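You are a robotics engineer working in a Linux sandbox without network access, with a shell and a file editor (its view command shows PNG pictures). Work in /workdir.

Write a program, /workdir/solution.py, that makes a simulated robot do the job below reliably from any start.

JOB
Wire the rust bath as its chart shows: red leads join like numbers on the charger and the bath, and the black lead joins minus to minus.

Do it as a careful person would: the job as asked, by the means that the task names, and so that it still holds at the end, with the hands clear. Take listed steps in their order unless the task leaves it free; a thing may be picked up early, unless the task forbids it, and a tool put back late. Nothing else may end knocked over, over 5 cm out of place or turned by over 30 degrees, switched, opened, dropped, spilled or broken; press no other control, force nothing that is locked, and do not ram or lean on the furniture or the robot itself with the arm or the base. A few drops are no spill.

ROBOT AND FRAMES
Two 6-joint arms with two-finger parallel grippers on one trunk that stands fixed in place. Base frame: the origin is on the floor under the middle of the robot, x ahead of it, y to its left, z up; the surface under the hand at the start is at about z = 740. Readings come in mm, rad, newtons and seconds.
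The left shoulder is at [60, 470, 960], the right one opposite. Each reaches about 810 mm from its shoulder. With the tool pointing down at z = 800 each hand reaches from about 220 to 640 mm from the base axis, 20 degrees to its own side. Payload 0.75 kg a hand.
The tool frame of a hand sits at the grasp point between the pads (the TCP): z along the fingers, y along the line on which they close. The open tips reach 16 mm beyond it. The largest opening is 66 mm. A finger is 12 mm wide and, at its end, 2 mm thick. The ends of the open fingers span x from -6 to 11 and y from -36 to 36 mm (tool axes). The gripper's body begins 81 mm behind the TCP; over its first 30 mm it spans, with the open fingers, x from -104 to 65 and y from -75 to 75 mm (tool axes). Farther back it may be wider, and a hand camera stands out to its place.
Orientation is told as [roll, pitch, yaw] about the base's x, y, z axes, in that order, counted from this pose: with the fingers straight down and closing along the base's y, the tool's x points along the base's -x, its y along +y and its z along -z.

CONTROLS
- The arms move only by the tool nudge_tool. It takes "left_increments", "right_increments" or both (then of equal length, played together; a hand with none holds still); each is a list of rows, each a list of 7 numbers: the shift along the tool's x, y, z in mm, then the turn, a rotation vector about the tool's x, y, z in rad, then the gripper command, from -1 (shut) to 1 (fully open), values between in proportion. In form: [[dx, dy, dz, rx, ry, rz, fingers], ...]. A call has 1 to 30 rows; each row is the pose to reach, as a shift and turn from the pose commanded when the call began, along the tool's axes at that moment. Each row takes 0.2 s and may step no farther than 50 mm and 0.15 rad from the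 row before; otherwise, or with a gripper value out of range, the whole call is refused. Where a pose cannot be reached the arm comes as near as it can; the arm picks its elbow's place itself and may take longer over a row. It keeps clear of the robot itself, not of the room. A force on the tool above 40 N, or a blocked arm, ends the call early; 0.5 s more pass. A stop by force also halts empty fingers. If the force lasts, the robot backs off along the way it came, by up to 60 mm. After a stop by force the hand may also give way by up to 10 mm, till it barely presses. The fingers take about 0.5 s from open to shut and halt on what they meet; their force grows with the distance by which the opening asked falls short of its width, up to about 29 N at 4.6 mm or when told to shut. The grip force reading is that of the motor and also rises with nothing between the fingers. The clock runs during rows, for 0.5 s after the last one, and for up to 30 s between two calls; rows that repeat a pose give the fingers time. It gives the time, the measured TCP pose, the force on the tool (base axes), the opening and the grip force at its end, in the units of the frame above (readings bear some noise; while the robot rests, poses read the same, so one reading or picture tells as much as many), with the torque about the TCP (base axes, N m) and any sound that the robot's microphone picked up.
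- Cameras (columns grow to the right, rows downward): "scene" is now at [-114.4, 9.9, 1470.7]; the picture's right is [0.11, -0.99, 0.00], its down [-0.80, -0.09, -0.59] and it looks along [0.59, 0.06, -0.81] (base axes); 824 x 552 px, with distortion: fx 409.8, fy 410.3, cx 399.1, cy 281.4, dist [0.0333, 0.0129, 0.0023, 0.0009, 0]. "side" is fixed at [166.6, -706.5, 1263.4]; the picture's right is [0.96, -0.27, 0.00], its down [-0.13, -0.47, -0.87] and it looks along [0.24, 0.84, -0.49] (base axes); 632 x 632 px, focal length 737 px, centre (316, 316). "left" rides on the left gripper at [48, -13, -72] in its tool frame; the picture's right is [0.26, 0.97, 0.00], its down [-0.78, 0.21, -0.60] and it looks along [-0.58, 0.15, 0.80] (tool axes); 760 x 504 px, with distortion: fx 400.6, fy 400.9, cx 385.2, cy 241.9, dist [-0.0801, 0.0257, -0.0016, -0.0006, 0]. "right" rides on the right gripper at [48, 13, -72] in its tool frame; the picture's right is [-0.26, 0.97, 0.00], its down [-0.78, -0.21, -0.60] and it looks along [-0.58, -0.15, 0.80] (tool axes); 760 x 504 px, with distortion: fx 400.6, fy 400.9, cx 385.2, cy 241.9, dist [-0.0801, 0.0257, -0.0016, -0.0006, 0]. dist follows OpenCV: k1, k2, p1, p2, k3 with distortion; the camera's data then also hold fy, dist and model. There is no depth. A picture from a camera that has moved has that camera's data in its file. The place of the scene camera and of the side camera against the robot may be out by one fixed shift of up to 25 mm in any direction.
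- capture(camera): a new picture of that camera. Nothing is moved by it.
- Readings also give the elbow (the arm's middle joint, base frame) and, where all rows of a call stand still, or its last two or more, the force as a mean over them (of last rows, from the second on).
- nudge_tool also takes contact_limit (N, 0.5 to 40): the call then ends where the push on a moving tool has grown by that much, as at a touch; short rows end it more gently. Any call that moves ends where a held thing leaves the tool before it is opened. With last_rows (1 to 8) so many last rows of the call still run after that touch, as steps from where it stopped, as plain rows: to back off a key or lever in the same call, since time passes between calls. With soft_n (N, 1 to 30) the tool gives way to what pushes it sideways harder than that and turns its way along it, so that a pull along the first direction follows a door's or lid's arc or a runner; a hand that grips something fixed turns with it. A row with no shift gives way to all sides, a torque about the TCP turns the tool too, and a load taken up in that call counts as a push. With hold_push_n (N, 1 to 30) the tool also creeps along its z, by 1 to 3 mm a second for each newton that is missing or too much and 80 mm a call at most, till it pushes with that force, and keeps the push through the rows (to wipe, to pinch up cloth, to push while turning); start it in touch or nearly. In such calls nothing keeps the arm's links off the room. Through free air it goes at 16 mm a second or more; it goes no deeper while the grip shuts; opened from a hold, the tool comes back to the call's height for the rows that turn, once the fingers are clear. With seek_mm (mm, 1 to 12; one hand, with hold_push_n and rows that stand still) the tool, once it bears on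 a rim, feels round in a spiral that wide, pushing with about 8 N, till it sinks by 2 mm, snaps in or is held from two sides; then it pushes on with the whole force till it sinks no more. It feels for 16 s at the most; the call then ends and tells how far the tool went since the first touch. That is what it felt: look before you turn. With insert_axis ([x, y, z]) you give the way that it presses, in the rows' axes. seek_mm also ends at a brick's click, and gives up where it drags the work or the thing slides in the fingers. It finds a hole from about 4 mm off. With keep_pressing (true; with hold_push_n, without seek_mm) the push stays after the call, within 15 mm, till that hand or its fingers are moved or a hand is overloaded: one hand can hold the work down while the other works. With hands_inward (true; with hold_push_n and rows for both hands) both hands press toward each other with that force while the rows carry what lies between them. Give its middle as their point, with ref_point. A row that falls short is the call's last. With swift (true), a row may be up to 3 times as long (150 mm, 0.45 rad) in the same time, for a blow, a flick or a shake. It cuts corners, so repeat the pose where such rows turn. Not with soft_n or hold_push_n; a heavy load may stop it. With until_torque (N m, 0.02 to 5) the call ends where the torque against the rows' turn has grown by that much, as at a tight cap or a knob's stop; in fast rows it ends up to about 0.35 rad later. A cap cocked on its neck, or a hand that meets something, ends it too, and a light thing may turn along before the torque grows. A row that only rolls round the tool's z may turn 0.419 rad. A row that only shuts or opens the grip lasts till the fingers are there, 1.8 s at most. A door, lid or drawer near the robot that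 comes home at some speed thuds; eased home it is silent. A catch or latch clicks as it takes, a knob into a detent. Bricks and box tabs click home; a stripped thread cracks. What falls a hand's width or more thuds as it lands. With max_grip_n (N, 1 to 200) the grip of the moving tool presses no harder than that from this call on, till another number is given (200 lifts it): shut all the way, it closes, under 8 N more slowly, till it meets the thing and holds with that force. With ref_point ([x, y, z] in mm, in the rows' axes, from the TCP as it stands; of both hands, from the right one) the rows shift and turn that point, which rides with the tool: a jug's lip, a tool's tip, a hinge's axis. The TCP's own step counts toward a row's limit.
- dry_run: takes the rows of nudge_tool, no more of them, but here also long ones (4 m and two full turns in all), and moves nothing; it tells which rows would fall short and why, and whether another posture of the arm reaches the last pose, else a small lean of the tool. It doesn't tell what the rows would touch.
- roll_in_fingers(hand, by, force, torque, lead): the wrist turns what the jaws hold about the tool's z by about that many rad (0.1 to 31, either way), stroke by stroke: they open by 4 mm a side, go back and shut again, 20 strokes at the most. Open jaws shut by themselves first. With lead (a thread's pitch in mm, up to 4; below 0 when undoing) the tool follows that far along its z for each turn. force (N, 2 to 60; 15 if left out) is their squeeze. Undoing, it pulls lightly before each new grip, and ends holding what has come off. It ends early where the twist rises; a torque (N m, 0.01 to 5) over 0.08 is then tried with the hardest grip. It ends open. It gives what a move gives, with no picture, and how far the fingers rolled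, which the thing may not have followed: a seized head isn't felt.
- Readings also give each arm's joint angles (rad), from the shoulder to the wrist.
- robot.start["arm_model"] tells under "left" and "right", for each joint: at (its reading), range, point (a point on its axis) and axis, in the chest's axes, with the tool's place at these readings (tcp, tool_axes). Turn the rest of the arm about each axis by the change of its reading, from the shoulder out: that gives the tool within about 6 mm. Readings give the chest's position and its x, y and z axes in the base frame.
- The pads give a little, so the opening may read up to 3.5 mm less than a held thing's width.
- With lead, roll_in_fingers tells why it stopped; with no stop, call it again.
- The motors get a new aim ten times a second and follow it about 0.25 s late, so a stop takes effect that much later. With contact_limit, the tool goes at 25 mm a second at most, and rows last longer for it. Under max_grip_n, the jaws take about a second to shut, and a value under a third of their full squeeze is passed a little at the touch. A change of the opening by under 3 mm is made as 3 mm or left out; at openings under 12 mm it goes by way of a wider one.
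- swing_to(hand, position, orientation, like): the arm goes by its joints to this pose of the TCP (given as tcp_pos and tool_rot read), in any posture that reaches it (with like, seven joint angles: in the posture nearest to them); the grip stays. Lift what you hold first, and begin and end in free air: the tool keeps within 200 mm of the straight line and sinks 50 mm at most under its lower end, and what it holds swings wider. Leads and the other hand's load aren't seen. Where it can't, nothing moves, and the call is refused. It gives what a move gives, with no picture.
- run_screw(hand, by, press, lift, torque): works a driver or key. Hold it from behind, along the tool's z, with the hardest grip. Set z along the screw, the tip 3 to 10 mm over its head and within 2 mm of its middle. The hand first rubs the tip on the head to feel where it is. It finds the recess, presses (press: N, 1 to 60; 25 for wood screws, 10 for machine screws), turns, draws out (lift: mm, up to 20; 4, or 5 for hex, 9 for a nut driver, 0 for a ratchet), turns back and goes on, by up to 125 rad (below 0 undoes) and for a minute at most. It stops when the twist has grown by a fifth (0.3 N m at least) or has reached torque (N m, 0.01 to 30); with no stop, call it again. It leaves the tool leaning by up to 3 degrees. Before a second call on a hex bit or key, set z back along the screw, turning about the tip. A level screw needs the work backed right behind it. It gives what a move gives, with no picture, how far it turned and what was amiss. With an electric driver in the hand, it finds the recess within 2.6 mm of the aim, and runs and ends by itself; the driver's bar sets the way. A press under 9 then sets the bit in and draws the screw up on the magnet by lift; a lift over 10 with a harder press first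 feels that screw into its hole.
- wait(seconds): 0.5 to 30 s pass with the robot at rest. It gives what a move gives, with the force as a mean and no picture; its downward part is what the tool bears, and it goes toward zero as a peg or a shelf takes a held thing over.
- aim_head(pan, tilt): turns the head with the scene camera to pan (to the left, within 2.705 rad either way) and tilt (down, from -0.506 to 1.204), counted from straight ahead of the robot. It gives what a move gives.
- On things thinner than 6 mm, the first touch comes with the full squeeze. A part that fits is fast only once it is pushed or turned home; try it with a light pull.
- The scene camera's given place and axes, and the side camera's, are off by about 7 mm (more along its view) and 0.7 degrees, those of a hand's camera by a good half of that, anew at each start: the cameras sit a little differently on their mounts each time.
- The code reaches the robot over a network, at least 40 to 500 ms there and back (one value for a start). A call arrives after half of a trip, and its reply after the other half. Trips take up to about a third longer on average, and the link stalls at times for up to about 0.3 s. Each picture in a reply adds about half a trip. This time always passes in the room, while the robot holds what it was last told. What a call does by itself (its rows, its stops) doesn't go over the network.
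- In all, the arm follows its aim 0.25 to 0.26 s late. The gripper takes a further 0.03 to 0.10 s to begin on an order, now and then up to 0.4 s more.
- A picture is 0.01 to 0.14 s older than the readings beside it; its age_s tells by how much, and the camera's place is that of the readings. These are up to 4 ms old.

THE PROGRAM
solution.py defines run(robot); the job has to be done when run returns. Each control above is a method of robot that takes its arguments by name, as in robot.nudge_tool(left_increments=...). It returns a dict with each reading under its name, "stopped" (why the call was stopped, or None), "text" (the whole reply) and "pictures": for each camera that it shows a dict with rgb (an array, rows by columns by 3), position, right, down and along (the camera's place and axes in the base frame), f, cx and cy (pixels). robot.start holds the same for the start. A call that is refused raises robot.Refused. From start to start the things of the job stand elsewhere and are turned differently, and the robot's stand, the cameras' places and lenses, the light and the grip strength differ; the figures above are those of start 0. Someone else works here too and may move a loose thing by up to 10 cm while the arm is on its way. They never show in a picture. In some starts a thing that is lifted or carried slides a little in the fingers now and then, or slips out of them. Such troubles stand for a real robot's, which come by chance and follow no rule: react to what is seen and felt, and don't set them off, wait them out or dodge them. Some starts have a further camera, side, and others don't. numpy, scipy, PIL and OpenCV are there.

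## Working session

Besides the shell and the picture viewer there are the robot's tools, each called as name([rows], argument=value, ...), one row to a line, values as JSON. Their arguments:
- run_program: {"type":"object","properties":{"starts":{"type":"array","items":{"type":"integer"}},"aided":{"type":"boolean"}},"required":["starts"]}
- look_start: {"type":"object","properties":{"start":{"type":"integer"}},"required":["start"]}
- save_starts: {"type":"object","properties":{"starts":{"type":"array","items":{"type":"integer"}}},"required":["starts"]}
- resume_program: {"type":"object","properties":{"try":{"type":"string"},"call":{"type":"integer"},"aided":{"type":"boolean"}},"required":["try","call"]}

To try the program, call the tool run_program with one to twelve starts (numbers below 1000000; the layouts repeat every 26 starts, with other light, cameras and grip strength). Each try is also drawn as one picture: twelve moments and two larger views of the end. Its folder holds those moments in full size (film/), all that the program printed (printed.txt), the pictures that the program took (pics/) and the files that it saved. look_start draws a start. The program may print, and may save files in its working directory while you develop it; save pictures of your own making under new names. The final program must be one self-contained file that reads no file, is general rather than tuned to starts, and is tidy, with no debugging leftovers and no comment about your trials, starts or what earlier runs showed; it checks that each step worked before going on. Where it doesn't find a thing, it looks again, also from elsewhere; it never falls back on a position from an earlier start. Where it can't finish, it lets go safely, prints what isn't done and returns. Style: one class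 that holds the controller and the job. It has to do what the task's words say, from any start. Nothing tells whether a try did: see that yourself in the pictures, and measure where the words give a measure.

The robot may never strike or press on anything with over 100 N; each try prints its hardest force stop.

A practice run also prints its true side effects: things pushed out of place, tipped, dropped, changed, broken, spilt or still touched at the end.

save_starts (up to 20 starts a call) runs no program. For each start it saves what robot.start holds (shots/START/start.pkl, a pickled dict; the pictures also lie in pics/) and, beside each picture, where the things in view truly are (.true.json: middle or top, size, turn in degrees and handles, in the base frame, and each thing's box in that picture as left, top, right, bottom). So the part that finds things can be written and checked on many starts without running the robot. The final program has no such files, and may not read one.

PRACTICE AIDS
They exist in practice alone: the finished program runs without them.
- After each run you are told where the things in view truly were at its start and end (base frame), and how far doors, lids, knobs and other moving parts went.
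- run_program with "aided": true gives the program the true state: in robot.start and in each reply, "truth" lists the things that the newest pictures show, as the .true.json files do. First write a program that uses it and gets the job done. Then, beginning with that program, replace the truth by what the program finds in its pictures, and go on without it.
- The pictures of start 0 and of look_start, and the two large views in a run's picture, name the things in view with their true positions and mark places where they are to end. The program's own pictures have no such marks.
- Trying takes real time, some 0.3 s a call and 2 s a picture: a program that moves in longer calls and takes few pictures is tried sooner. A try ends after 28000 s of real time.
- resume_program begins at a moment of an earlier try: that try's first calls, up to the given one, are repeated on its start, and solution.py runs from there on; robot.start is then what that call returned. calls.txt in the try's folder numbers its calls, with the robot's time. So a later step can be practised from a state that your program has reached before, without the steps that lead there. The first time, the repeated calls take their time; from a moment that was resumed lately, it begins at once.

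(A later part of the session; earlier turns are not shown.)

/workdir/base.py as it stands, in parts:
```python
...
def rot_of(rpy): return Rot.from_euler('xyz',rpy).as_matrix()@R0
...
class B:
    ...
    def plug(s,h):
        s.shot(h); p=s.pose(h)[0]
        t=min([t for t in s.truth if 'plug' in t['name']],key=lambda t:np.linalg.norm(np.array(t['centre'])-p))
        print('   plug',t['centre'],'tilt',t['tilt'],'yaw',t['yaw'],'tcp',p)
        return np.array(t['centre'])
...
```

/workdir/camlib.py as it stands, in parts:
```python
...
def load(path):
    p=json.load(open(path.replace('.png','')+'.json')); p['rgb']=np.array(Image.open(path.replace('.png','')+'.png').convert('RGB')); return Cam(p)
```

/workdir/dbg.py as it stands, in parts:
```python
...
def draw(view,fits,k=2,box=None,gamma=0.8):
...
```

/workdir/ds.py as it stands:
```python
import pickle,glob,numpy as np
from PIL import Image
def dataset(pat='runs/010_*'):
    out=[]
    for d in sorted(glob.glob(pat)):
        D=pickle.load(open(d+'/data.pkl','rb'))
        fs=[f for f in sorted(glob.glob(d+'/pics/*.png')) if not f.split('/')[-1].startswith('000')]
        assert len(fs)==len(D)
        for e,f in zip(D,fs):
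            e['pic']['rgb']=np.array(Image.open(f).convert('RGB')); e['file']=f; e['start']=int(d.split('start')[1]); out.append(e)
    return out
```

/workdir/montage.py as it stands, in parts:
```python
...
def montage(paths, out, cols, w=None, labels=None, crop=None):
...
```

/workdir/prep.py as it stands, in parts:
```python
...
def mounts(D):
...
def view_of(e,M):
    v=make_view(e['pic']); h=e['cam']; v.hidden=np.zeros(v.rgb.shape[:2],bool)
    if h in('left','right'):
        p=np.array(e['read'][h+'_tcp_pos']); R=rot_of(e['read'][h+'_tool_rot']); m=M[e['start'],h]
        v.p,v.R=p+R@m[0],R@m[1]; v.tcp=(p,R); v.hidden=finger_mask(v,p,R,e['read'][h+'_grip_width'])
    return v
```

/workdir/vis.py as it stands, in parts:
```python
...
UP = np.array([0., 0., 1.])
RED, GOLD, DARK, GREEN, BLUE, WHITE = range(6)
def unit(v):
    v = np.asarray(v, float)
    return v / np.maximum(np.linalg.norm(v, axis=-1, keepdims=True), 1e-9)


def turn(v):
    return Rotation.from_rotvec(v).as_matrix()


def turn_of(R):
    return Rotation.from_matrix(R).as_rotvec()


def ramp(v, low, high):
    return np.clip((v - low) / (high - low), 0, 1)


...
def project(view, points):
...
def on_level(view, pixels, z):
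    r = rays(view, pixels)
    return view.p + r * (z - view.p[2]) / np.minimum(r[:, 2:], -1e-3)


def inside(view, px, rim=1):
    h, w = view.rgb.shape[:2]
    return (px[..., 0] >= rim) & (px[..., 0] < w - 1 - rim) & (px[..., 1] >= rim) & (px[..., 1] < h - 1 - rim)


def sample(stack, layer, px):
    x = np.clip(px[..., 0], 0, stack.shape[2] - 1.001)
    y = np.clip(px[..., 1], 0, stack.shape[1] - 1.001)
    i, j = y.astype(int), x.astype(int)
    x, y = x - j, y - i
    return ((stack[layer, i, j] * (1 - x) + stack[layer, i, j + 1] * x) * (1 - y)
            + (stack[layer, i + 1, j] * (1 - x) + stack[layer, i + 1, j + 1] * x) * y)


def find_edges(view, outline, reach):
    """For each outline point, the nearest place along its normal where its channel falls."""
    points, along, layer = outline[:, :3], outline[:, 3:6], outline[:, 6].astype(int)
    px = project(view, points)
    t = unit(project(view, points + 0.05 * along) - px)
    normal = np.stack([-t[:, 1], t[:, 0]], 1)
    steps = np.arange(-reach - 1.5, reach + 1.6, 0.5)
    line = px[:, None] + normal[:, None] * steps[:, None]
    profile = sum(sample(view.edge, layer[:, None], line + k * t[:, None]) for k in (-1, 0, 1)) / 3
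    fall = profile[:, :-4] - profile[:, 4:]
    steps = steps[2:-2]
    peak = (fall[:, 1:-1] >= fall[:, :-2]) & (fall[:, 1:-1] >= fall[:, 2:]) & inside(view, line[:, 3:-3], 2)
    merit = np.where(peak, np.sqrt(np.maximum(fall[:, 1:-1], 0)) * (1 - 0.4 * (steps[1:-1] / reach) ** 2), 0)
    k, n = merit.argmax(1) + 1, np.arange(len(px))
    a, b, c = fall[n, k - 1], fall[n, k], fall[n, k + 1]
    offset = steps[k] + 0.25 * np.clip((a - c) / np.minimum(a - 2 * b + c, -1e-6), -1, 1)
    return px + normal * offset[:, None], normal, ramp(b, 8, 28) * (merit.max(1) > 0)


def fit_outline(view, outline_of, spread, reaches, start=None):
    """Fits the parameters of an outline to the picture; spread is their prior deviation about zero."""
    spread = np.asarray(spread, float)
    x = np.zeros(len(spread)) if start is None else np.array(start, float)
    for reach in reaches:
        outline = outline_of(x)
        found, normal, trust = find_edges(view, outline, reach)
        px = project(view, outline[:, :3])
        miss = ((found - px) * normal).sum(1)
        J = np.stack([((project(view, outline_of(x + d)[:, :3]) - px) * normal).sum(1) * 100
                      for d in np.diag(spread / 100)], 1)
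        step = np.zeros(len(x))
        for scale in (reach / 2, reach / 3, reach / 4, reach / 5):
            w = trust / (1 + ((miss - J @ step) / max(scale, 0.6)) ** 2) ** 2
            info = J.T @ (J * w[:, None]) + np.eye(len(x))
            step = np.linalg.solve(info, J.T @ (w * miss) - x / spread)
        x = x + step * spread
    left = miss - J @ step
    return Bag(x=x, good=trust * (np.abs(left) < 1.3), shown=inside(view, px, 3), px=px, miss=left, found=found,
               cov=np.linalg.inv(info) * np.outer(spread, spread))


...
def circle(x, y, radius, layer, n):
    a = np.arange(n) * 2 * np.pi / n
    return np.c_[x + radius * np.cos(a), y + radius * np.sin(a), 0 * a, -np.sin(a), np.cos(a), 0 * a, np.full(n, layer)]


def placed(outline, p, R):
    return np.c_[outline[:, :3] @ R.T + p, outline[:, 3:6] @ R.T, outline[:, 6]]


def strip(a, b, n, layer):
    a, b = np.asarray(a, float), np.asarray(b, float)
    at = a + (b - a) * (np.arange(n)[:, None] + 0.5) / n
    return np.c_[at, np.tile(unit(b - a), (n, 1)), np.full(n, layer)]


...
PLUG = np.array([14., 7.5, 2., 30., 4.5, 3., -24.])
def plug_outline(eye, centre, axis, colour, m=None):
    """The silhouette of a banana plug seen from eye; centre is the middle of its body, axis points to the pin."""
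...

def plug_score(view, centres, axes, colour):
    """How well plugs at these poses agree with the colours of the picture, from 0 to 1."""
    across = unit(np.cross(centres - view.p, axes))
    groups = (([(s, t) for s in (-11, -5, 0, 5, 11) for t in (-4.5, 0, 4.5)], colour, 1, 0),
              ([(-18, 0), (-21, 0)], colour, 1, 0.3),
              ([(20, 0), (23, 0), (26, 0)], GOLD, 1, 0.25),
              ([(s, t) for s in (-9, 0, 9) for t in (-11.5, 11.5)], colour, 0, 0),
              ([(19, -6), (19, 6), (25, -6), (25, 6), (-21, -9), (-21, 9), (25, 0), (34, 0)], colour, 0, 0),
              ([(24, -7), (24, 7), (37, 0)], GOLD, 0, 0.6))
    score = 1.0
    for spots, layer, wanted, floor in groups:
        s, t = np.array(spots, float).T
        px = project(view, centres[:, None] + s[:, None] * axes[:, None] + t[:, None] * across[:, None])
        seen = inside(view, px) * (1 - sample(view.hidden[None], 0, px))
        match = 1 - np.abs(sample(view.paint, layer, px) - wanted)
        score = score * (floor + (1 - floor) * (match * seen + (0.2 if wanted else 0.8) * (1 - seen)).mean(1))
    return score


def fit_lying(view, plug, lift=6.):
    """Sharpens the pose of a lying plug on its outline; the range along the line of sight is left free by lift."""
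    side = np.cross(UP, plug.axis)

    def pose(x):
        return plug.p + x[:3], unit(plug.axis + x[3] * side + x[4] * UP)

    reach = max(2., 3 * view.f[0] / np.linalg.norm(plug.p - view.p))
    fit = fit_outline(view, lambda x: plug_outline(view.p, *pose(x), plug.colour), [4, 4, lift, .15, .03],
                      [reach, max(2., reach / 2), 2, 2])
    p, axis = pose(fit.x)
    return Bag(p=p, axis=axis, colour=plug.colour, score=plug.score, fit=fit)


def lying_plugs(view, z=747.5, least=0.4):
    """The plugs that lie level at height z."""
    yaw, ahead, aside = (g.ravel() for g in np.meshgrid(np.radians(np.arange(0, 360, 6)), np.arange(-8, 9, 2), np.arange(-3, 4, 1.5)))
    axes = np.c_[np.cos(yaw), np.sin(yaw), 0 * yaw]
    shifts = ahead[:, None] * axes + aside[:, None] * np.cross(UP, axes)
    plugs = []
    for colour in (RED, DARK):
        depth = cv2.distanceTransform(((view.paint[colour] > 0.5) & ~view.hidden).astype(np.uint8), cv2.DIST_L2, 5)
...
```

View /workdir/v/a.png

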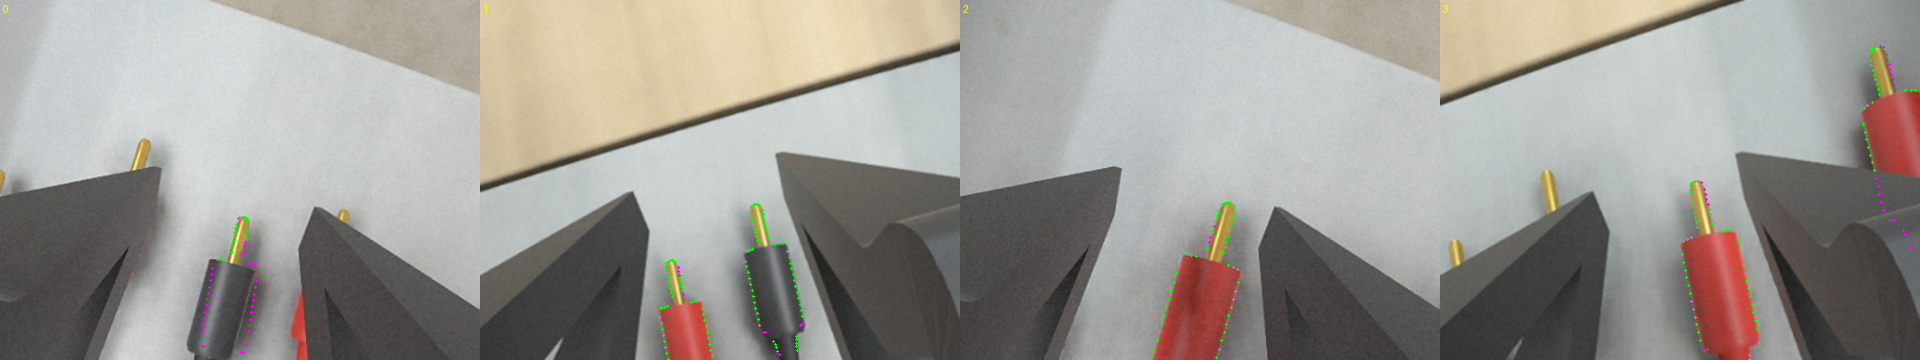

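```bash
cd /workdir && python3 - <<'E'
s=open('vis.py').read()
a=s.index('def fit_outline')
s=s[:a]+'''def edge_support(view, outline, shifts, turns, gap):
    """For each of several poses of an outline, the share of it that has an edge within gap pixels."""
    points = outline[:, :3] @ turns.transpose(0, 2, 1) + shifts[:, None]
    px = project(view, points)
    t = unit(project(view, points + 0.05 * outline[:, 3:6] @ turns.transpose(0, 2, 1)) - px)
    normal = gap * np.stack([-t[..., 1], t[..., 0]], -1)
    layer = outline[:, 6].astype(int)
    fall = sample(view.edge, layer, px - normal) - sample(view.edge, layer, px + normal)
    return (np.sqrt(ramp(fall, 5, 120)) * in_sight(view, px)).mean(1)


'''+s[a:]
a=s.index('def sample')
s=s[:a]+'''def in_sight(view, px, rim=2):
    h, w = view.hidden.shape
    return inside(view, px, rim) & ~view.hidden[np.clip(px[..., 1], 0, h - 1).astype(int), np.clip(px[..., 0], 0, w - 1).astype(int)]


def grid(*ranges):
    return [g.ravel() for g in np.meshgrid(*ranges)]


'''+s[a:]
s=s.replace("& inside(view, line[:, 3:-3], 2)","& in_sight(view, line[:, 3:-3])").replace("shown=inside(view, px, 3)","shown=in_sight(view, px, 3)")
a=s.index('def plug_score')
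s=s[:a]+'''def plug_score(view, centres, axes, colour):
    """How well plugs at these poses agree with the colours of the picture, from 0 to 1."""
    across = unit(np.cross(centres - view.p, axes))
    pad = 2 * np.linalg.norm(centres[0] - view.p) / view.f[0]
    groups = (([(s, t) for s in (-10, -5, 0, 5, 10) for t in (-4, 0, 4)], colour, 1, 0),
              ([(-18, 0), (-21, 0)], colour, 1, 0.3),
              ([(20, 0), (23, 0), (26, 0)], GOLD, 1, 0.4),
              ([(s, t * (10.5 + pad)) for s in (-9, 0, 9) for t in (-1, 1)], colour, 0, 0),
              ([(s, t * (6 + pad)) for s in (17 + pad, 25, -20 - pad) for t in (-1, 1)] + [(25, 0), (34, 0)], colour, 0, 0),
              ([(24, -5 - pad), (24, 5 + pad), (35 + pad, 0)], GOLD, 0, 0.6))
    score = 1.0
    for spots, layer, wanted, floor in groups:
        s, t = np.array(spots, float).T
        px = project(view, centres[:, None] + s[:, None] * axes[:, None] + t[:, None] * across[:, None])
        match = np.where(in_sight(view, px), 1 - np.abs(sample(view.paint, layer, px) - wanted), 0.2 if wanted else 0.8)
        score = score * (floor + (1 - floor) * match.mean(1))
    return score


def fit_lying(view, p, axis, colour, lift):
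    """Sharpens the pose of a lying plug on its outline; its height may be out by lift."""
    grain = np.linalg.norm(p - view.p) / view.f[0]
    yaw, ahead, aside = grid(np.radians(np.arange(-12, 13, 3)), np.arange(-4, 4.1), np.arange(-4.2, 4.3, 0.7))
    shifts = p + ahead[:, None] * axis + aside[:, None] * np.cross(UP, axis)
    turns = turn(yaw[:, None] * UP)
    best = edge_support(view, placed(plug_outline(view.p, p, axis, colour), -p, np.eye(3)), shifts, turns, max(1.3, 0.8 / grain)).argmax()
    p, axis = shifts[best], turns[best] @ axis

    def pose(x):
        return p + x[:3], unit(axis + x[3] * np.cross(UP, axis) + x[4] * UP)

    fit = fit_outline(view, lambda x: plug_outline(view.p, *pose(x), colour), [4, 4, lift, .15, .03], [max(2., 1.3 / grain), 2, 2])
    return (*pose(fit.x), fit)


def lying_plugs(view, z=747.5, lift=6., allowed=lambda spots: True):
    """The plugs that lie level at height z."""
    yaw, ahead, aside = grid(np.radians(np.arange(0, 360, 8)), np.arange(-9, 10, 3), (-2, 0, 2))
    axes = np.c_[np.cos(yaw), np.sin(yaw), 0 * yaw]
    shifts = ahead[:, None] * axes + aside[:, None] * np.cross(UP, axes)
    plugs = []
    for colour in (RED, DARK):
        depth = cv2.distanceTransform(((view.paint[colour] > 0.5) & ~view.hidden).astype(np.uint8), cv2.DIST_L2, 5)
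        rows, columns = np.nonzero((depth >= cv2.dilate(depth, np.ones((5, 5), np.uint8))) & (depth > 1.5))
        if not len(rows):
            continue
        spots = on_level(view, np.c_[columns, rows], z)
        radius = depth[rows, columns] * ((spots - view.p) @ view.R[:, 2]) / view.f[0]
        keep = (radius > 4) & (radius < 14) & (np.abs(spots[:, 0] - 450) < 300) & (np.abs(spots[:, 1]) < 600) & allowed(spots)
        tried = np.zeros((0, 3))
        for spot in spots[keep][np.argsort(-radius[keep])]:
            if (np.linalg.norm(tried - spot, axis=1) < 7).any():
                continue
            tried = np.vstack([tried, spot])
            score = plug_score(view, spot + shifts, axes, colour)
            if score.max() > 0.25:
                best = (score > 0.9 * score.max()) & (axes @ axes[score.argmax()] > 0)
                p, axis, fit = fit_lying(view, spot + shifts[best].mean(0), unit(axes[best].mean(0)), colour, lift)
                plugs.append(Bag(p=p, axis=axis, colour=colour, fit=fit, paint=plug_score(view, p[None], axis[None], colour)[0],
                                 edges=fit.good.sum() / (0.7 * fit.shown.sum() + 0.3 * len(fit.good))))
    plugs.sort(key=lambda plug: -plug.edges * plug.paint ** 0.5)
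    return [a for i, a in enumerate(plugs) if all(np.linalg.norm(a.p - b.p) > 14 for b in plugs[:i])]
'''
open('vis.py','w').write(s)
E
cat > t1.py <<'E'
from prep import *
import time, vis
D=dataset(); M=mounts(D); ims=[]; pos=[];neg=[]; keep=[]
for e in D:
    if e['tag'] not in('survey','high','vert','tilthigh','tilt','tiltlow','r0'): continue
    v=view_of(e,M); sc=e['cam']=='scene'; P=lying_plugs(v,lift=.5 if sc else 6)
    T=np.array([x['centre'] for x in e['truth'] if 'plug' in x['name']])
    for p in P:
        ok=np.linalg.norm(T-p.p,axis=1).min()<45
        (pos if ok else neg).append((sc,p.colour,p.paint,p.edges))
        if ok and e['tag'] in('vert','tilt','tiltlow','tilthigh') and p.edges>.75 and p.fit.shown.all(): keep.append((v,p))
    if sc: print(e['start'],' '.join('%s%d/%d/%d'%('RGK'[p.colour],p.paint*100,p.edges*100,np.linalg.norm(T-p.p-3*p.axis,axis=1).min()) for p in P[:13]))
    if len(keep)>=30: keep=keep[:30]
pos=np.array(pos);neg=np.array(neg)
for c in (0,2):
    a=pos[(pos[:,0]==0)&(pos[:,1]==c)]; print('hand pos',c,len(a),np.percentile(a[:,2],[5,25,50]),np.percentile(a[:,3],[5,25,50]))
a=neg[neg[:,0]==0]; print('hand neg',a[np.argsort(-a[:,3])[:8],1:].round(2).tolist())
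X=[]
for v,p in keep:
    side=np.cross(UP,p.axis)
    def o(x): return plug_outline(v.p,p.p+x[:3],unit(p.axis+x[3]*side+x[4]*UP),p.colour,PLUG+np.r_[x[5],0,x[6:]])
    f=fit_outline(v,o,[4,4,6,.1,.01,1,.5,2,1,1,.01],[4,3,2,2]); X.append(np.r_[f.x[5:],f.good.mean()])
print(len(X),np.median(X,0),np.std(X,0))
E
python3 t1.py
```

```text
15 R94/98/24 R93/97/25 R87/94/22 R85/90/20 R78/89/19 K70/92/12 R82/84/17 K73/86/19 R71/85/18 R64/79/22 R51/58/322 K47/60/338 R46/54/216
17 R59/93/30 R47/85/29 K44/76/29 R39/81/31 R39/78/30 R44/73/37 R42/71/37 R37/75/15 R49/63/183 K37/70/34 R48/60/291 R46/61/317 R31/73/37
20 R79/97/20 R76/96/19 K58/87/21 K58/80/21 R50/81/23 R51/78/22 R50/78/20 R43/72/23 R49/67/287 R43/69/21 K49/59/102 R51/58/176 R48/58/156
22 R77/94/21 R66/88/18 R64/86/21 R61/88/20 R53/77/17 K48/79/21 R44/78/17 R45/75/13 K44/75/15 R45/73/22 R44/65/270 R43/65/155 R47/58/298
3 R83/98/18 R80/97/16 R77/97/19 R69/92/18 K65/90/14 R58/85/18 R61/82/14 K56/83/8 R53/79/12 R50/79/27 R52/65/294 R46/63/321 R47/59/196
6 R92/97/23 R95/95/28 K92/94/3 R87/96/31 K84/96/8 R86/94/30 R90/91/22 R79/94/32 R88/87/24 R78/89/34 K55/53/389 R33/66/336 R30/69/316
hand pos 0 196 [0.23 0.36 0.95] [0.51 0.82 0.93]
hand pos 2 87 [0.13 0.28 0.57] [0.13 0.5  0.85]
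hand neg [[2.0, 0.15, 0.6], [2.0, 0.38, 0.57], [0.0, 0.32, 0.56], [0.0, 0.23, 0.55], [2.0, 0.38, 0.54], [0.0, 0.19, 0.52], [0.0, 0.23, 0.51], [2.0, 0.26, 0.5]]
30 [ 0.48 -0.21  0.45 -0.21  0.12 -0.    0.96] [0.24 0.07 0.36 0.14 0.11 0.   0.03]
```

```bash
cd /workdir && sed -i 's/^PLUG = np.array.*/PLUG = np.array([14.5, 7.5, 1.85, 30.5, 4.3, 3.1, -23.5])/' vis.py && cat > dev.py <<'E'
from vis import *


def box_outline(eye, low, high, layer, pitch):
    """The silhouette of a box as seen from eye, all in the box's axes."""
    low, high = np.array(low, float), np.array(high, float)
    parts = []
    for i in range(3):
        j, k = (i + 1) % 3, (i + 2) % 3
        for sj in (-1, 1):
            for sk in (-1, 1):
                a = low.copy()
                a[j], a[k] = (high if sj > 0 else low)[j], (high if sk > 0 else low)[k]
                faces_j, faces_k = sj * (eye[j] - a[j]) > 0, sk * (eye[k] - a[k]) > 0
                if faces_j != faces_k and not (i < 2 and a[2] == low[2]):
                    b = a.copy()
                    a[i], b[i] = low[i] + 3, high[i] - 3
                    ends = (a, b) if (sj * sk > 0) == faces_j else (b, a)
                    parts.append(strip(*ends, max(2, int((high[i] - low[i]) / pitch)), layer))
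    return np.vstack(parts) if parts else np.zeros((0, 7))


def rectangle(x0, x1, y0, y1, layer, pitch):
    corners = np.array([(x0, y0, 0), (x1, y0, 0), (x1, y1, 0), (x0, y1, 0), (x0, y0, 0)], float)
    return np.vstack([strip(a, b, int(np.linalg.norm(b - a) / pitch), layer) for a, b in zip(corners, corners[1:])])


def spots(xs, ys, zs, layer, wanted):
    return np.stack(grid(xs, ys, zs), 1), layer, wanted


CH = np.array([-16., 38., 10.5, 2.5, 64.5, 99.5, 14., 54., -90., -36.])
BA = np.array([49., -37., -21., 85., 9.5, 2.5, 15., -35., 19., -20., 0.])


def charger_model(m=CH):
    row, pitch, disc, hole, hx, hy, mx0, mx1, my0, my1 = m
    sockets = {name: np.array([row, (2 - i) * pitch, 0]) for i, name in enumerate(("1", "2", "3", "4", "minus"))}

    def outline(eye):
        parts = [box_outline(eye, (-hx, -hy, -75), (hx, hy, 0), BLUE, 8), rectangle(mx0, mx1, my0, my1, WHITE, 6)]
        for name, (x, y, _) in sockets.items():
            parts += [circle(x, y, disc, DARK if name == "minus" else RED, 20), circle(x, y, hole, DARK, 6)]
        return np.vstack(parts)

    reds = np.array([p + d for name, p in sockets.items() if name != "minus" for d in ((6, 0, 0), (-6, 0, 0), (0, 6, 0), (0, -6, 0))])
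    groups = [(reds, RED, 1), spots([row], pitch * np.arange(-2.5, 3), [0], BLUE, 1), spots([row - 5, row + 5], [-2 * pitch - 5, -2 * pitch + 5], [0], RED, 0),
              spots([20, 35, 50], [-20, 10, 40, 70, 90], [0], BLUE, 1), spots([22, 34, 46], [-82, -63, -44], [0], WHITE, 1),
              spots([-58], [-90, -57, -19, 19, 57, 90], [0], BLUE, 1), spots([10, 40], [-112, 112], [0], BLUE, 0), spots([77], [-60, 0, 60], [0], BLUE, 0)]
    return Bag(name="charger", top=820., half=np.array([65., 100.]), sockets=sockets, outline=outline, groups=groups)


def bath_model(m=BA):
    far, near, mid, col, disc, hole, back, front, half, deep, shift = m
    sockets = {name: np.array([x, y + shift, 0.]) for name, x, y in (("1", far, col), ("2", near, col), ("3", far, -col), ("4", near, -col), ("minus", mid, 0))}

    def outline(eye):
        parts = []
        for name, (x, y, _) in sockets.items():
            parts += [circle(x, y, disc, GOLD, 20), circle(x, y, hole, DARK, 6),
                      box_outline(eye, (x + front, y - half, deep), (x + back, y + half, 0), DARK if name == "minus" else RED, 6)]
        return np.vstack(parts)

    def around(names, offsets):
        return np.array([sockets[name] + (*d, 0) for name in names for d in offsets])

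    ring, block = ((6, 0), (-6, 0), (0, 6), (0, -6)), ((10, 14), (10, -14), (-12, 14), (-12, -14), (-28, 14), (-28, -14))
    groups = [(around(sockets, ring), GOLD, 1), (around("1234", block), RED, 1), (around(["minus"], block[:4]), DARK, 1),
              (around("1234", ((-10, 33), (-10, -33))), RED, 0)]
    return Bag(name="bath", top=846., half=np.array([84., 122.]), sockets=sockets, outline=outline, groups=groups)


def device_score(view, model, shifts, turns):
    score = 1.0
    for points, layer, wanted in model.groups:
        px = project(view, points @ turns.transpose(0, 2, 1) + shifts[:, None])
        seen = in_sight(view, px)
        match = 1 - np.abs(sample(view.paint, layer, px) - wanted)
        score = score * (0.1 + 0.9 * ((match * seen).sum(1) + 0.5 * 0.2 * len(points)) / (seen.sum(1) + 0.2 * len(points)))
    return score


def fit_device(view, model, p, R, spread, reaches, pivot=None):
    pivot = p if pivot is None else pivot
    outline = model.outline(R.T @ (view.p - p))
    outline = outline[(outline[:, :3] @ R.T + p - view.p) @ view.R[:, 2] > 30]

    def pose(x):
        return pivot + x[:3] + turn(x[3:]) @ (p - pivot), turn(x[3:]) @ R

    fit = fit_outline(view, lambda x: placed(outline, *pose(x)), spread, reaches)
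    return (*pose(fit.x), fit)


def find_device(view, model, p, R, span, twist, spread, step=5.):
    """Searches within span (mm) and twist (rad) of a pose; returns the best fit as (p, R, fit, score)."""
    dx, dy, yaw = grid(*[np.arange(-span, span + 1, step)] * 2, np.linspace(-twist, twist, 2 * int(twist / 0.07) + 1))
    shifts, turns = p + np.c_[dx, dy, 0 * dx] @ R.T, R @ turn(yaw[:, None] * UP)
    score = np.concatenate([device_score(view, model, shifts[i:i + 4000], turns[i:i + 4000]) for i in range(0, len(dx), 4000)])
    grain = np.linalg.norm(p - view.p) / view.f[0]
    fits = []
    for _ in range(3):
        best = score.argmax()
        q, Q, fit = fit_device(view, model, shifts[best], turns[best], spread, np.maximum(2, np.array([10, 7, 4, 2]) / grain).tolist() + [3, 2])
        fits.append((q, Q, fit, fit.good.sum() / (fit.shown.sum() + 30)))
        score[np.linalg.norm(shifts - shifts[best], axis=1) < 15] = 0
        if score.max() <= 0:
            break
    return max(fits, key=lambda fit: fit[3])
E
cat > t3.py <<'E'
from prep import *
from dev import *
import time
D=dataset(); M=mounts(D); ims=[]; MOD={'left':charger_model(),'right':bath_model()}; S={}; out=[]
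for e in D:
    if e['tag']=='survey':
        v=view_of(e,M)
        for h,c in (('left',[535,170]),('right',[535,-50])):
            t=time.time()
            p,R,f,s=find_device(v,MOD[h],np.r_[c,MOD[h].top],np.eye(3),150,.4,[8,8,.5,.005,.005,.08],step=8); S[h]=(p,R)
            T=[t_ for t_ in e['truth'] if MOD[h].name in t_['name']]
            print(e['start'],h,p,'%.0f %.2f %.1fs'%(np.degrees(turn_of(R)[2]),s,time.time()-t),[(t['centre'],t['yaw']) for t in T])
    if e['tag'] in('devhigh','dev25'):
        v=view_of(e,M); h=e['cam']; t=time.time()
        p,R,f,s=find_device(v,MOD[h],*S[h],60,.15,[10,10,10,.06,.06,.06])
        print('    ',e['tag'],h,p-S[h][0],np.degrees(turn_of(R@S[h][1].T)),'%.2f %.1fs'%(s,time.time()-t)); out.append((v,h,p,R,s,e['tag']))
for h in MOD:
    for v,_,p,R,s,tag in sorted([o for o in out if o[1]==h and o[5]=='devhigh'],key=lambda o:-o[4])[:1]:
        X,Y=np.meshgrid(np.arange(100,-100,-.3),np.arange(130,-130,-.3),indexing='ij')
        uv=project(v,np.stack([X,Y,0*X],-1)@R.T+p).astype(np.float32)
        im=Image.fromarray(cv2.remap(v.rgb,uv[...,0],uv[...,1],cv2.INTER_CUBIC)); d=ImageDraw.Draw(im)
        for q in MOD[h].outline(R.T@(v.p-p)):
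            w=on_level(Bag(p=R.T@(v.p-p),R=R.T@v.R,f=v.f,c=v.c,dist=v.dist),project(v,R@q[:3]+p),0)[0]
            a,b=(130-w[1])/.3,(100-w[0])/.3; d.ellipse([a-1,b-1,a+1,b+1],fill=(0,255,0))
        ims.append(im)
montage(ims,'v/a.png',2)
E
python3 t3.py
```

```text
15 left [499.97 184.74 820.05] 6 0.60 0.1s []
15 right [538.47 -62.88 846.05] 3 0.46 0.1s []
     devhigh left [ -9.89 -16.93   2.08] [ 2.1  -2.19 -3.2 ] 0.65 0.1s
     devhigh right [-27.75  -4.75   1.87] [ 0.93 -2.72  0.69] 0.63 0.1s
     dev25 left [-14.83 -25.34   6.4 ] [ 0.92 -1.73 -5.  ] 0.60 0.1s
     dev25 right [-31.27  -6.59   2.24] [0.63 0.51 0.46] 0.43 0.1s
17 left [599.58 193.94 819.86] 3 0.75 0.1s [([585.0, 226.0, 780.0], -88.0)]
17 right [633.16 -53.95 846.07] 1 0.74 0.1s []
     devhigh left [-15.82  30.62  -2.97] [ 0.26  0.41 -3.96] 0.66 0.1s
     devhigh right [-17.9   29.82   0.94] [ 1.79  0.01 -1.21] 0.65 0.0s
     dev25 left [-13.77  35.06  -2.29] [ 1.87  0.85 -3.66] 0.56 0.1s
     dev25 right [-21.25  28.27  -0.63] [ 4.68  0.23 -0.76] 0.55 0.1s
20 left [594.44 293.53 819.98] -2 0.72 0.1s []
20 right [571.67  41.61 846.09] -3 0.53 0.1s []
     devhigh left [-17.68 -20.71  -0.67] [-1.44 -0.35  1.7 ] 0.73 0.1s
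     devhigh right [-13.45 -26.13   2.2 ] [-4.38 -4.31 -3.41] 0.70 0.0s
     dev25 left [-18.13 -22.03   0.19] [-1.63 -0.27  1.8 ] 0.65 0.1s
     dev25 right [-14.91 -24.59   5.58] [-1.74 -4.82 -2.96] 0.57 0.0s
22 left [534.34 132.45 819.96] 21 0.70 0.1s []
22 right [ 526.1  -118.73  845.92] 0 0.78 0.1s []
     devhigh left [ 21.97 -15.73   1.93] [-3.94  0.28 -0.77] 0.64 0.1s
     devhigh right [ 11.16 -17.78  -1.94] [ 1.96  0.66 -3.38] 0.57 0.1s
     dev25 left [ 18.67 -15.39   0.97] [-4.28  0.7  -1.22] 0.62 0.1s
     dev25 right [ 14.03 -21.29  -5.29] [ 2.46  1.45 -4.59] 0.51 0.1s
3 left [550.56 209.37 820.  ] 0 0.77 0.1s [([527.0, 218.0, 780.0], -90.0)]
3 right [565.53 -39.22 846.11] -1 0.71 0.1s []
     devhigh left [-21.09  18.21  -1.02] [ 4.99  1.39 -3.89] 0.69 0.1s
     devhigh right [-12.49  -2.22   3.71] [-3.43 -4.01  0.32] 0.55 0.1s
     dev25 left [-18.74  15.34  -0.05] [ 5.69  0.75 -3.51] 0.63 0.1s
     dev25 right [-14.53   4.51   6.91] [-3.69 -3.79 -0.  ] 0.52 0.1s
6 left [567.39 113.45 820.08] -0 0.76 0.1s []
6 right [ 575.44 -128.08  846.07] -2 0.55 0.1s []
     devhigh left [-23.77  10.72   1.67] [ 4.51 -2.63 -3.23] 0.67 0.1s
     devhigh right [-37.7    8.     1.82] [-1.84 -0.47  3.16] 0.59 0.1s
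     dev25 left [-27.38   2.55   5.74] [ 3.87 -2.38 -4.74] 0.64 0.1s
     dev25 right [-34.58   2.76   0.35] [-2.58 -0.69  1.59] 0.54 0.1s
```

View /workdir/v/a.png

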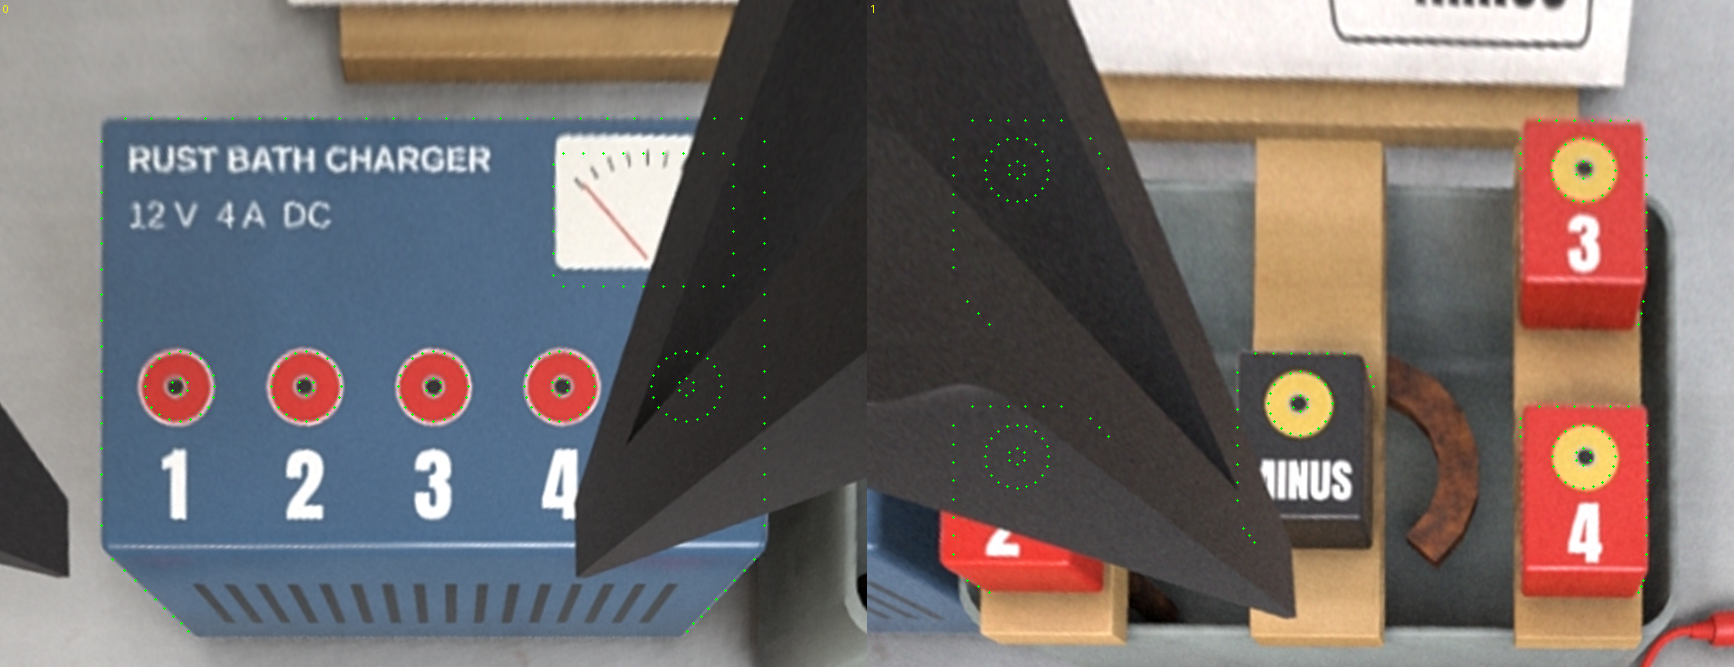

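```bash
cd /workdir && cat > t4.py <<'E'
from prep import *
import dev; from dev import *
D=dataset(); M=mounts(D)
CH[:]=[-16,38.5,10.5,2.5,64.5,99.5,19.5,59.5,-90,-36.5]; BA[:]=[49,-37,-21,85,9.5,2.5,14.5,-34,18.5,-18,0]
MK={'left':(charger_model,CH),'right':(bath_model,BA)}; S={}; V=[]; corr={}
for e in D:
    h=e['cam']
    if e['tag']=='survey':
        v=view_of(e,M)
        for h,c in (('left',[535,170]),('right',[535,-50])):
            m=MK[h][0](); S[h]=find_device(v,m,np.r_[c,m.top],np.eye(3),150,.4,[8,8,.5,.005,.005,.08],step=8)[:2]
    elif e['tag'] in('devhigh','dev25','devfar','hover','hover2'):
        v=view_of(e,M); v.paint=v.paint.astype(np.float16); m=MK[h][0]()
        if e['tag'] in('devhigh','dev25'): p,R,f,s=find_device(v,m,*S[h],60 if e['tag']=='devhigh' else 15,.15,[10,10,10,.06,.06,.06])
        else: p,R,f,s=find_device(v,m,*S[h],6,0,[4,4,4,.03,.03,.03],step=3)
        if s>.3: S[h]=p,R
        v.paint=None; V.append(Bag(v=v,h=h,p=p,R=R,s=s,e=e,n=f.shown.sum()))
for it in range(3):
  for h,(mk,P) in MK.items():
    sp=np.array([1,1,1,1,1,.01,2,2,2,2] if h=='left' else [.01,1,1,.01,1,1,1,1,1,3,.01]); A=0;b=0
    for w in V:
        if w.h!=h or w.s<.35: continue
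        eye=w.R.T@(w.v.p-w.p); o0=mk(P).outline(eye); keep=(o0[:,:3]@w.R.T+w.p-w.v.p)@w.v.R[:,2]>30
        dO=[]
        for d in np.diag(sp*1e-3):
            o=mk(P+d).outline(eye)
            if len(o)!=len(o0): o=2*o0-mk(P-d).outline(eye)
            dO.append((o-o0)/d.sum())
        dO=np.array(dO)
        f=fit_outline(w.v,lambda x:placed((o0+np.tensordot(x[6:],dO,1))[keep],w.p+x[:3],turn(x[3:6])@w.R),np.r_[5,5,5,.03,.03,.03,sp],[4,3,2])
        I=np.linalg.inv(f.cov[6:,6:]); A=A+I-.9*np.diag(1/sp**2); b=b+I@f.x[6:]
    P+=np.linalg.solve(A,b)
    for w in V:
        if w.h==h:
            w.p,w.R,f=fit_device(w.v,mk(P),w.p,w.R,[5,5,5,.03,.03,.03],[5,3,2]); w.s=f.good.sum()/(f.shown.sum()+30); w.f=f
    print(h,P)
for w in V:
    if w.e['start'] in(3,15,17,22): print(w.e['start'],w.h[0],w.e['tag'].ljust(7),w.n,'%.2f'%w.s,w.p.round(1),np.degrees(turn_of(w.R)).round(1),np.round(w.e['read'][w.h+'_joint angles'],1)[[0,1,3,4,5,6]])
pickle.dump([dict(h=w.h,p=w.p,R=w.R,s=w.s,read=w.e['read'],start=w.e['start'],tag=w.e['tag'],cam=(w.v.p,w.v.R),truth=w.e['truth']) for w in V],open('devfits.pkl','wb'))
montage([draw(w.v,[w.f],k=1,box=(0,0,760,260)) for w in V if w.e['start']==22 and w.e['tag'] in('hover','hover2')],'v/a.png',2)
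E
python3 t4.py
```

```text
left [-15.88  38.76  10.55   2.2   64.38  99.5   19.51  59.75 -91.94 -36.64]
right [ 49.   -38.8  -24.13  85.     9.78   2.13  15.13 -34.18  17.94 -18.     0.  ]
left [-15.88  38.78  10.56   2.14  64.4   99.5   19.54  59.79 -92.02 -36.67]
right [ 49.   -39.65 -24.89  85.     9.83   2.    15.33 -34.42  17.78 -18.     0.  ]
left [-15.88  38.78  10.56   2.14  64.4   99.5   19.54  59.8  -92.02 -36.67]
right [ 49.   -39.88 -25.1   85.     9.83   1.98  15.37 -34.48  17.77 -18.     0.  ]
15 l devhigh 197 0.86 [490.2 167.8 821.8] [ 2.1 -2.5  3. ] [ 0.8  0.3  1.5 -0.   1.3  0.8]
15 r devhigh 152 0.77 [512.2 -67.3 850.5] [ 1.5 -0.4  2.7] [ 0.9  0.5  1.1 -0.   1.5  0.9]
15 l dev25   191 0.87 [486.5 159.5 825. ] [ 1.5 -2.3  1.8] [ 0.8  0.3  1.8 -0.4  0.9  1.1]
15 r dev25   148 0.75 [509.8 -69.2 849.4] [ 0.8 -0.1  3.2] [ 1.   0.4  1.4 -0.4  1.1  1.1]
15 l devfar  132 0.81 [479.2 149.2 825. ] [ 0.9 -1.4  0.6] [ 1.   0.3  2.  -1.3  0.7  2. ]
15 r devfar  163 0.80 [505.6 -71.7 843.8] [-0.2  0.8  3.2] [ 1.1  0.4  1.7 -1.1  0.9  1.8]
15 l hover   30 0.34 [467.8 151.7 820.9] [ 1.2  0.1 -0.1] [ 0.7  0.3  2.2 -1.6  0.5  2.1]
15 r hover   168 0.75 [506.4 -73.8 844. ] [-0.2  0.9  3.2] [ 1.   0.5  1.6 -1.1  0.8  1.7]
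15 l hover2  139 0.70 [476.  151.8 823.3] [ 1.  -1.   0.4] [ 0.9  0.4  1.9 -1.4  0.6  2. ]
15 r hover2  48 0.57 [503.4 -76.1 846.7] [-0.2  1.3  3.1] [ 0.8  0.5  1.7 -1.2  0.6  1.7]
17 l devhigh 173 0.80 [584.5 224.5 815.5] [ 1.   0.7 -1.1] [ 0.5  0.4  1.3 -0.   1.4  0.5]
17 r devhigh 141 0.79 [616.3 -24.4 849.6] [ 2.6  1.9 -0.4] [ 0.8  1.   0.3 -0.   1.9  0.8]
17 l dev25   204 0.87 [586.5 229.4 816.8] [ 2.1  0.7 -0.7] [ 0.6  0.4  1.6 -0.3  0.8  0.8]
17 r dev25   126 0.73 [614.8 -25.5 844.4] [ 3.5  1.8 -0.8] [ 0.9  0.9  0.6 -0.3  1.4  0.9]
17 l devfar  162 0.77 [590.8 231.6 820.6] [ 3.1 -0.3  0.4] [ 0.7  0.3  1.9 -1.3  0.5  1.8]
17 r devfar  170 0.81 [615.1 -30.9 839.1] [ 3.9  2.4 -1.2] [ 1.   0.7  1.2 -0.9  0.9  1.4]
17 l hover   83 0.32 [592.  230.3 817.8] [ 2.2 -1.   3.3] [ 0.4  0.4  1.9 -1.6  0.3  1.9]
17 r hover   174 0.74 [616.7 -30.7 841.1] [ 4.1  2.3 -1.1] [ 0.9  0.9  1.  -0.9  0.9  1.3]
17 l hover2  166 0.70 [589.  230.3 821.3] [ 3.1 -0.3  0.6] [ 0.6  0.5  1.8 -1.4  0.5  1.8]
17 r hover2  45 0.16 [602.6 -29.1 847.7] [ 1.5  1.3 -1.4] [ 0.7  0.8  1.1 -0.9  0.7  1.2]
22 l devhigh 196 0.80 [558.  116.7 819.3] [-3.1  0.3 20.8] [ 0.7  0.6  1.  -0.   1.5  0.7]
22 r devhigh 186 0.81 [ 539.  -136.1  844.7] [ 1.8  2.9 -3.3] [0.7 0.6 1.  0.  1.6 0.7]
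22 l dev25   183 0.85 [554.3 117.  819.5] [-3.5  1.1 20.4] [ 0.8  0.5  1.4 -0.4  1.   1. ]
22 r dev25   223 0.80 [ 541.6 -139.7  841.1] [ 2.5  2.8 -4.3] [ 0.8  0.4  1.4 -0.4  1.   0.9]
22 l devfar  72 0.58 [547.9 119.9 813.9] [-3.3  2.5 19.4] [ 0.9  0.5  1.7 -1.2  0.7  1.7]
22 r devfar  173 0.80 [ 546.8 -148.5  838.8] [ 2.8  2.2 -5. ] [ 0.9  0.4  1.7 -1.1  0.7  1.7]
22 l hover   42 0.41 [555.4 118.2 817.8] [-4.3  2.8 18. ] [ 0.7  0.5  1.8 -1.4  0.5  1.8]
22 r hover   140 0.71 [ 549.1 -146.6  840.9] [ 3.   2.  -5.2] [ 0.8  0.5  1.6 -1.1  0.7  1.6]
22 l hover2  132 0.64 [549.  121.9 816.3] [-3.4  2.4 19.4] [ 0.8  0.6  1.5 -1.2  0.7  1.7]
22 r hover2  43 0.49 [ 558.1 -142.6  848.8] [ 3.3  1.3 -5.2] [ 0.6  0.5  1.6 -1.2  0.5  1.6]
3 l devhigh 206 0.86 [532.  228.  815.6] [ 5.4  0.3 -3.4] [ 0.6  0.3  1.5 -0.   1.3  0.6]
3 r devhigh 170 0.79 [554.3 -41.2 850.8] [-3.6 -2.  -0.7] [ 0.9  0.9  0.4 -0.   1.8  0.9]
3 l dev25   207 0.87 [534.4 225.  817.5] [ 5.9 -0.1 -3.1] [ 0.7  0.2  1.8 -0.4  0.8  0.9]
3 r dev25   194 0.79 [553.7 -34.8 852.4] [-3.  -2.3 -0.1] [ 0.9  0.7  1.  -0.4  1.2  1. ]
3 l devfar  150 0.10 [538.  220.2 819.7] [ 9.1 -3.7 -3.1] [ 0.8  0.2  2.1 -1.4  0.6  1.9]
3 r devfar  194 0.80 [552.9 -26.1 857.1] [-2.  -3.   0.7] [ 1.1  0.6  1.4 -1.   0.9  1.6]
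3 l hover   90 0.54 [536.3 211.3 819.4] [ 5.4 -2.3 -2.8] [ 0.5  0.3  2.1 -1.7  0.4  2.1]
3 r hover   184 0.77 [551.2 -25.5 853.6] [-2.2 -2.8  0.9] [ 1.   0.7  1.3 -1.   0.9  1.5]
3 l hover2  182 0.68 [539.3 212.  827. ] [ 5.3 -2.6 -2.6] [ 0.7  0.4  2.  -1.5  0.5  2. ]
3 r hover2  53 0.57 [548.  -26.8 845.9] [-2.7 -1.6  1.2] [ 0.8  0.7  1.4 -1.   0.7  1.5]
```

View /workdir/v/a.png

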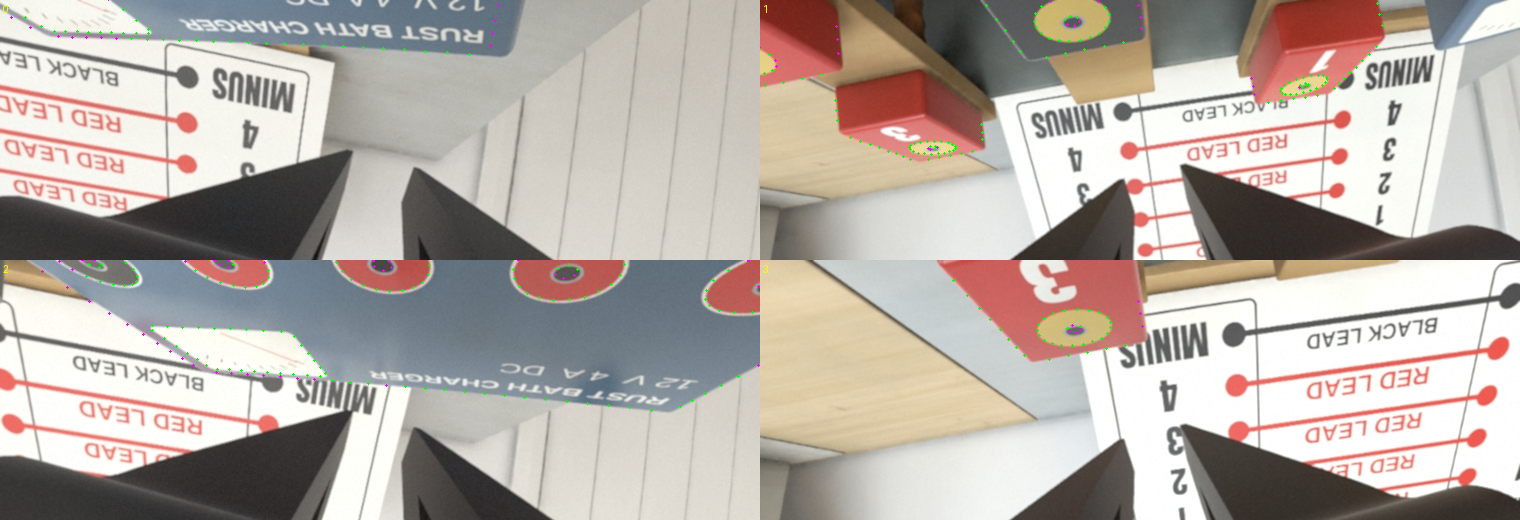

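```bash
cd /workdir && python3 - <<'E'
s=open('dev.py').read()
s=s.replace("CH = np.array([-16., 38., 10.5, 2.5, 64.5, 99.5, 14., 54., -90., -36.])","CH = np.array([-15.9, 38.8, 10.55, 2.2, 64.4, 99.5, 19.5, 59.8, -92., -36.7])")
s=s.replace("BA = np.array([49., -37., -21., 85., 9.5, 2.5, 15., -35., 19., -20., 0.])","BA = np.array([49., -40., -25.1, 85., 9.85, 2.1, 15.4, -34.5, 17.8, -18., 0.])")
open('dev.py','w').write(s)
E
cat > t5.py <<'E'
from prep import *
F=pickle.load(open('devfits.pkl','rb')); L=pickle.load(open('layouts.pkl','rb')); D=dataset()
for st in (3,6,15,17,20,22):
  for h,n,top in(('left','blue charger',820),('right','grey rust bath',846)):
    T=[t for e in D if e['start']==st for t in e['truth'] if t['name']==n]
    if not T or st in(6,20) : continue
    P=np.r_[T[0]['centre'][:2],top]; Rt=turn(UP*np.radians((T[0]['yaw']+180)%180-90))
    for w in F:
        if w['start']!=st or w['h']!=h or w['s']<.55: continue
        p=np.array(w['read'][h+'_tcp_pos']); R=rot_of(w['read'][h+'_tool_rot'])
        d=Rt@w['R'].T; err=P-(p+d@(w['p']-p))
        print(st,h[0],w['tag'].ljust(7),'dp',err.round(1),'world',np.degrees(turn_of(d)).round(1),'tool',np.degrees(R.T@turn_of(d)).round(1))
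E
python3 t5.py
```

```text
3 l devhigh dp [-5.3 -3.4  4.5] world [-5.4 -0.3  3.4] tool [ 5.4 -0.3 -3.4]
3 l dev25   dp [-7.  -0.6  3.1] world [-5.9  0.1  3.1] tool [ 4.   0.1 -5.3]
3 l hover2  dp [-11.1   7.7  -6.1] world [-5.3  2.6  2.6] tool [ 1.5  2.6 -5.7]
3 r devhigh dp [-4.9 -0.2 -1. ] world [3.6 2.  0.7] tool [-3.6  2.  -0.7]
3 r dev25   dp [-4.9 -2.3 -3.1] world [3.  2.3 0.1] tool [-2.7  2.3  1.2]
3 r devfar  dp [-4.  -7.5 -6.5] world [ 2.   3.  -0.7] tool [-0.7  3.   2. ]
3 r hover   dp [-4.  -7.7 -5.8] world [ 2.2  2.8 -0.9] tool [-0.8  2.8  2.3]
3 r hover2  dp [-4.1 -7.5 -5.3] world [ 2.7  1.6 -1.2] tool [-0.8  1.6  2.8]
15 l devhigh dp [-2.8  1.5  2.6] world [-2.2  2.4  2. ] tool [ 2.2  2.4 -2. ]
15 l dev25   dp [-1.2  7.  -2.3] world [-1.6  2.3  3.2] tool [ 0.1  2.3 -3.5]
15 l devfar  dp [ 3.4 14.7 -3.6] world [-0.9  1.3  4.4] tool [-2.8  1.3 -3.6]
15 l hover2  dp [ 5.5 15.7 -3.4] world [-1.1  0.9  4.6] tool [-2.8  0.9 -3.8]
15 r devhigh dp [-0.  -2.6 -3.1] world [-1.5  0.4 -1.7] tool [1.5 0.4 1.7]
15 r dev25   dp [ 1.6 -2.5 -2.9] world [-0.8  0.1 -2.2] tool [1.7 0.1 1.7]
15 r devfar  dp [ 4.4 -1.8  0.8] world [ 0.2 -0.8 -2.2] tool [ 1.6 -0.8  1.5]
15 r hover   dp [ 4.  -1.4  1.1] world [ 0.2 -0.9 -2.2] tool [ 1.5 -0.9  1.6]
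15 r hover2  dp [ 4.  -1.8 -0.6] world [ 0.2 -1.3 -2.1] tool [ 1.5 -1.2  1.5]
17 l devhigh dp [-1.8 -2.1  3. ] world [-0.9 -0.7  3.1] tool [ 0.9 -0.7 -3.1]
17 l dev25   dp [-2.6 -3.   2.4] world [-2.1 -0.7  2.7] tool [ 0.8 -0.7 -3.3]
17 l devfar  dp [-5.2 -3.   0.1] world [-3.1  0.3  1.6] tool [ 0.8  0.3 -3.4]
17 l hover2  dp [-3.7 -2.6 -0.9] world [-3.1  0.3  1.4] tool [ 0.9  0.3 -3.3]
22 l devhigh dp [-0.3  4.3  1.5] world [ 3.1  0.2 -1.8] tool [-3.1  0.2  1.8]
22 l dev25   dp [1.9 3.5 0.2] world [ 3.6 -0.5 -1.4] tool [-2.6 -0.5  2.8]
22 l devfar  dp [ 6.  -0.3  4.1] world [ 3.6 -1.9 -0.4] tool [-2.  -1.9  3. ]
22 l hover2  dp [6.5 0.  3.3] world [ 3.7 -1.7 -0.4] tool [-2.1 -1.8  3.1]
22 r devhigh dp [-0.8  2.6 -3.8] world [-1.8 -2.9  3.3] tool [ 1.8 -2.9 -3.3]
22 r dev25   dp [-2.3  7.   1.2] world [-2.5 -2.8  4.3] tool [ 0.4 -2.8 -5. ]
22 r devfar  dp [-6.7 13.9  3.4] world [-2.8 -2.2  5. ] tool [-2.  -2.1 -5.4]
22 r hover   dp [-7.5 14.7  3.2] world [-3.  -2.   5.2] tool [-2.1 -1.9 -5.6]
```

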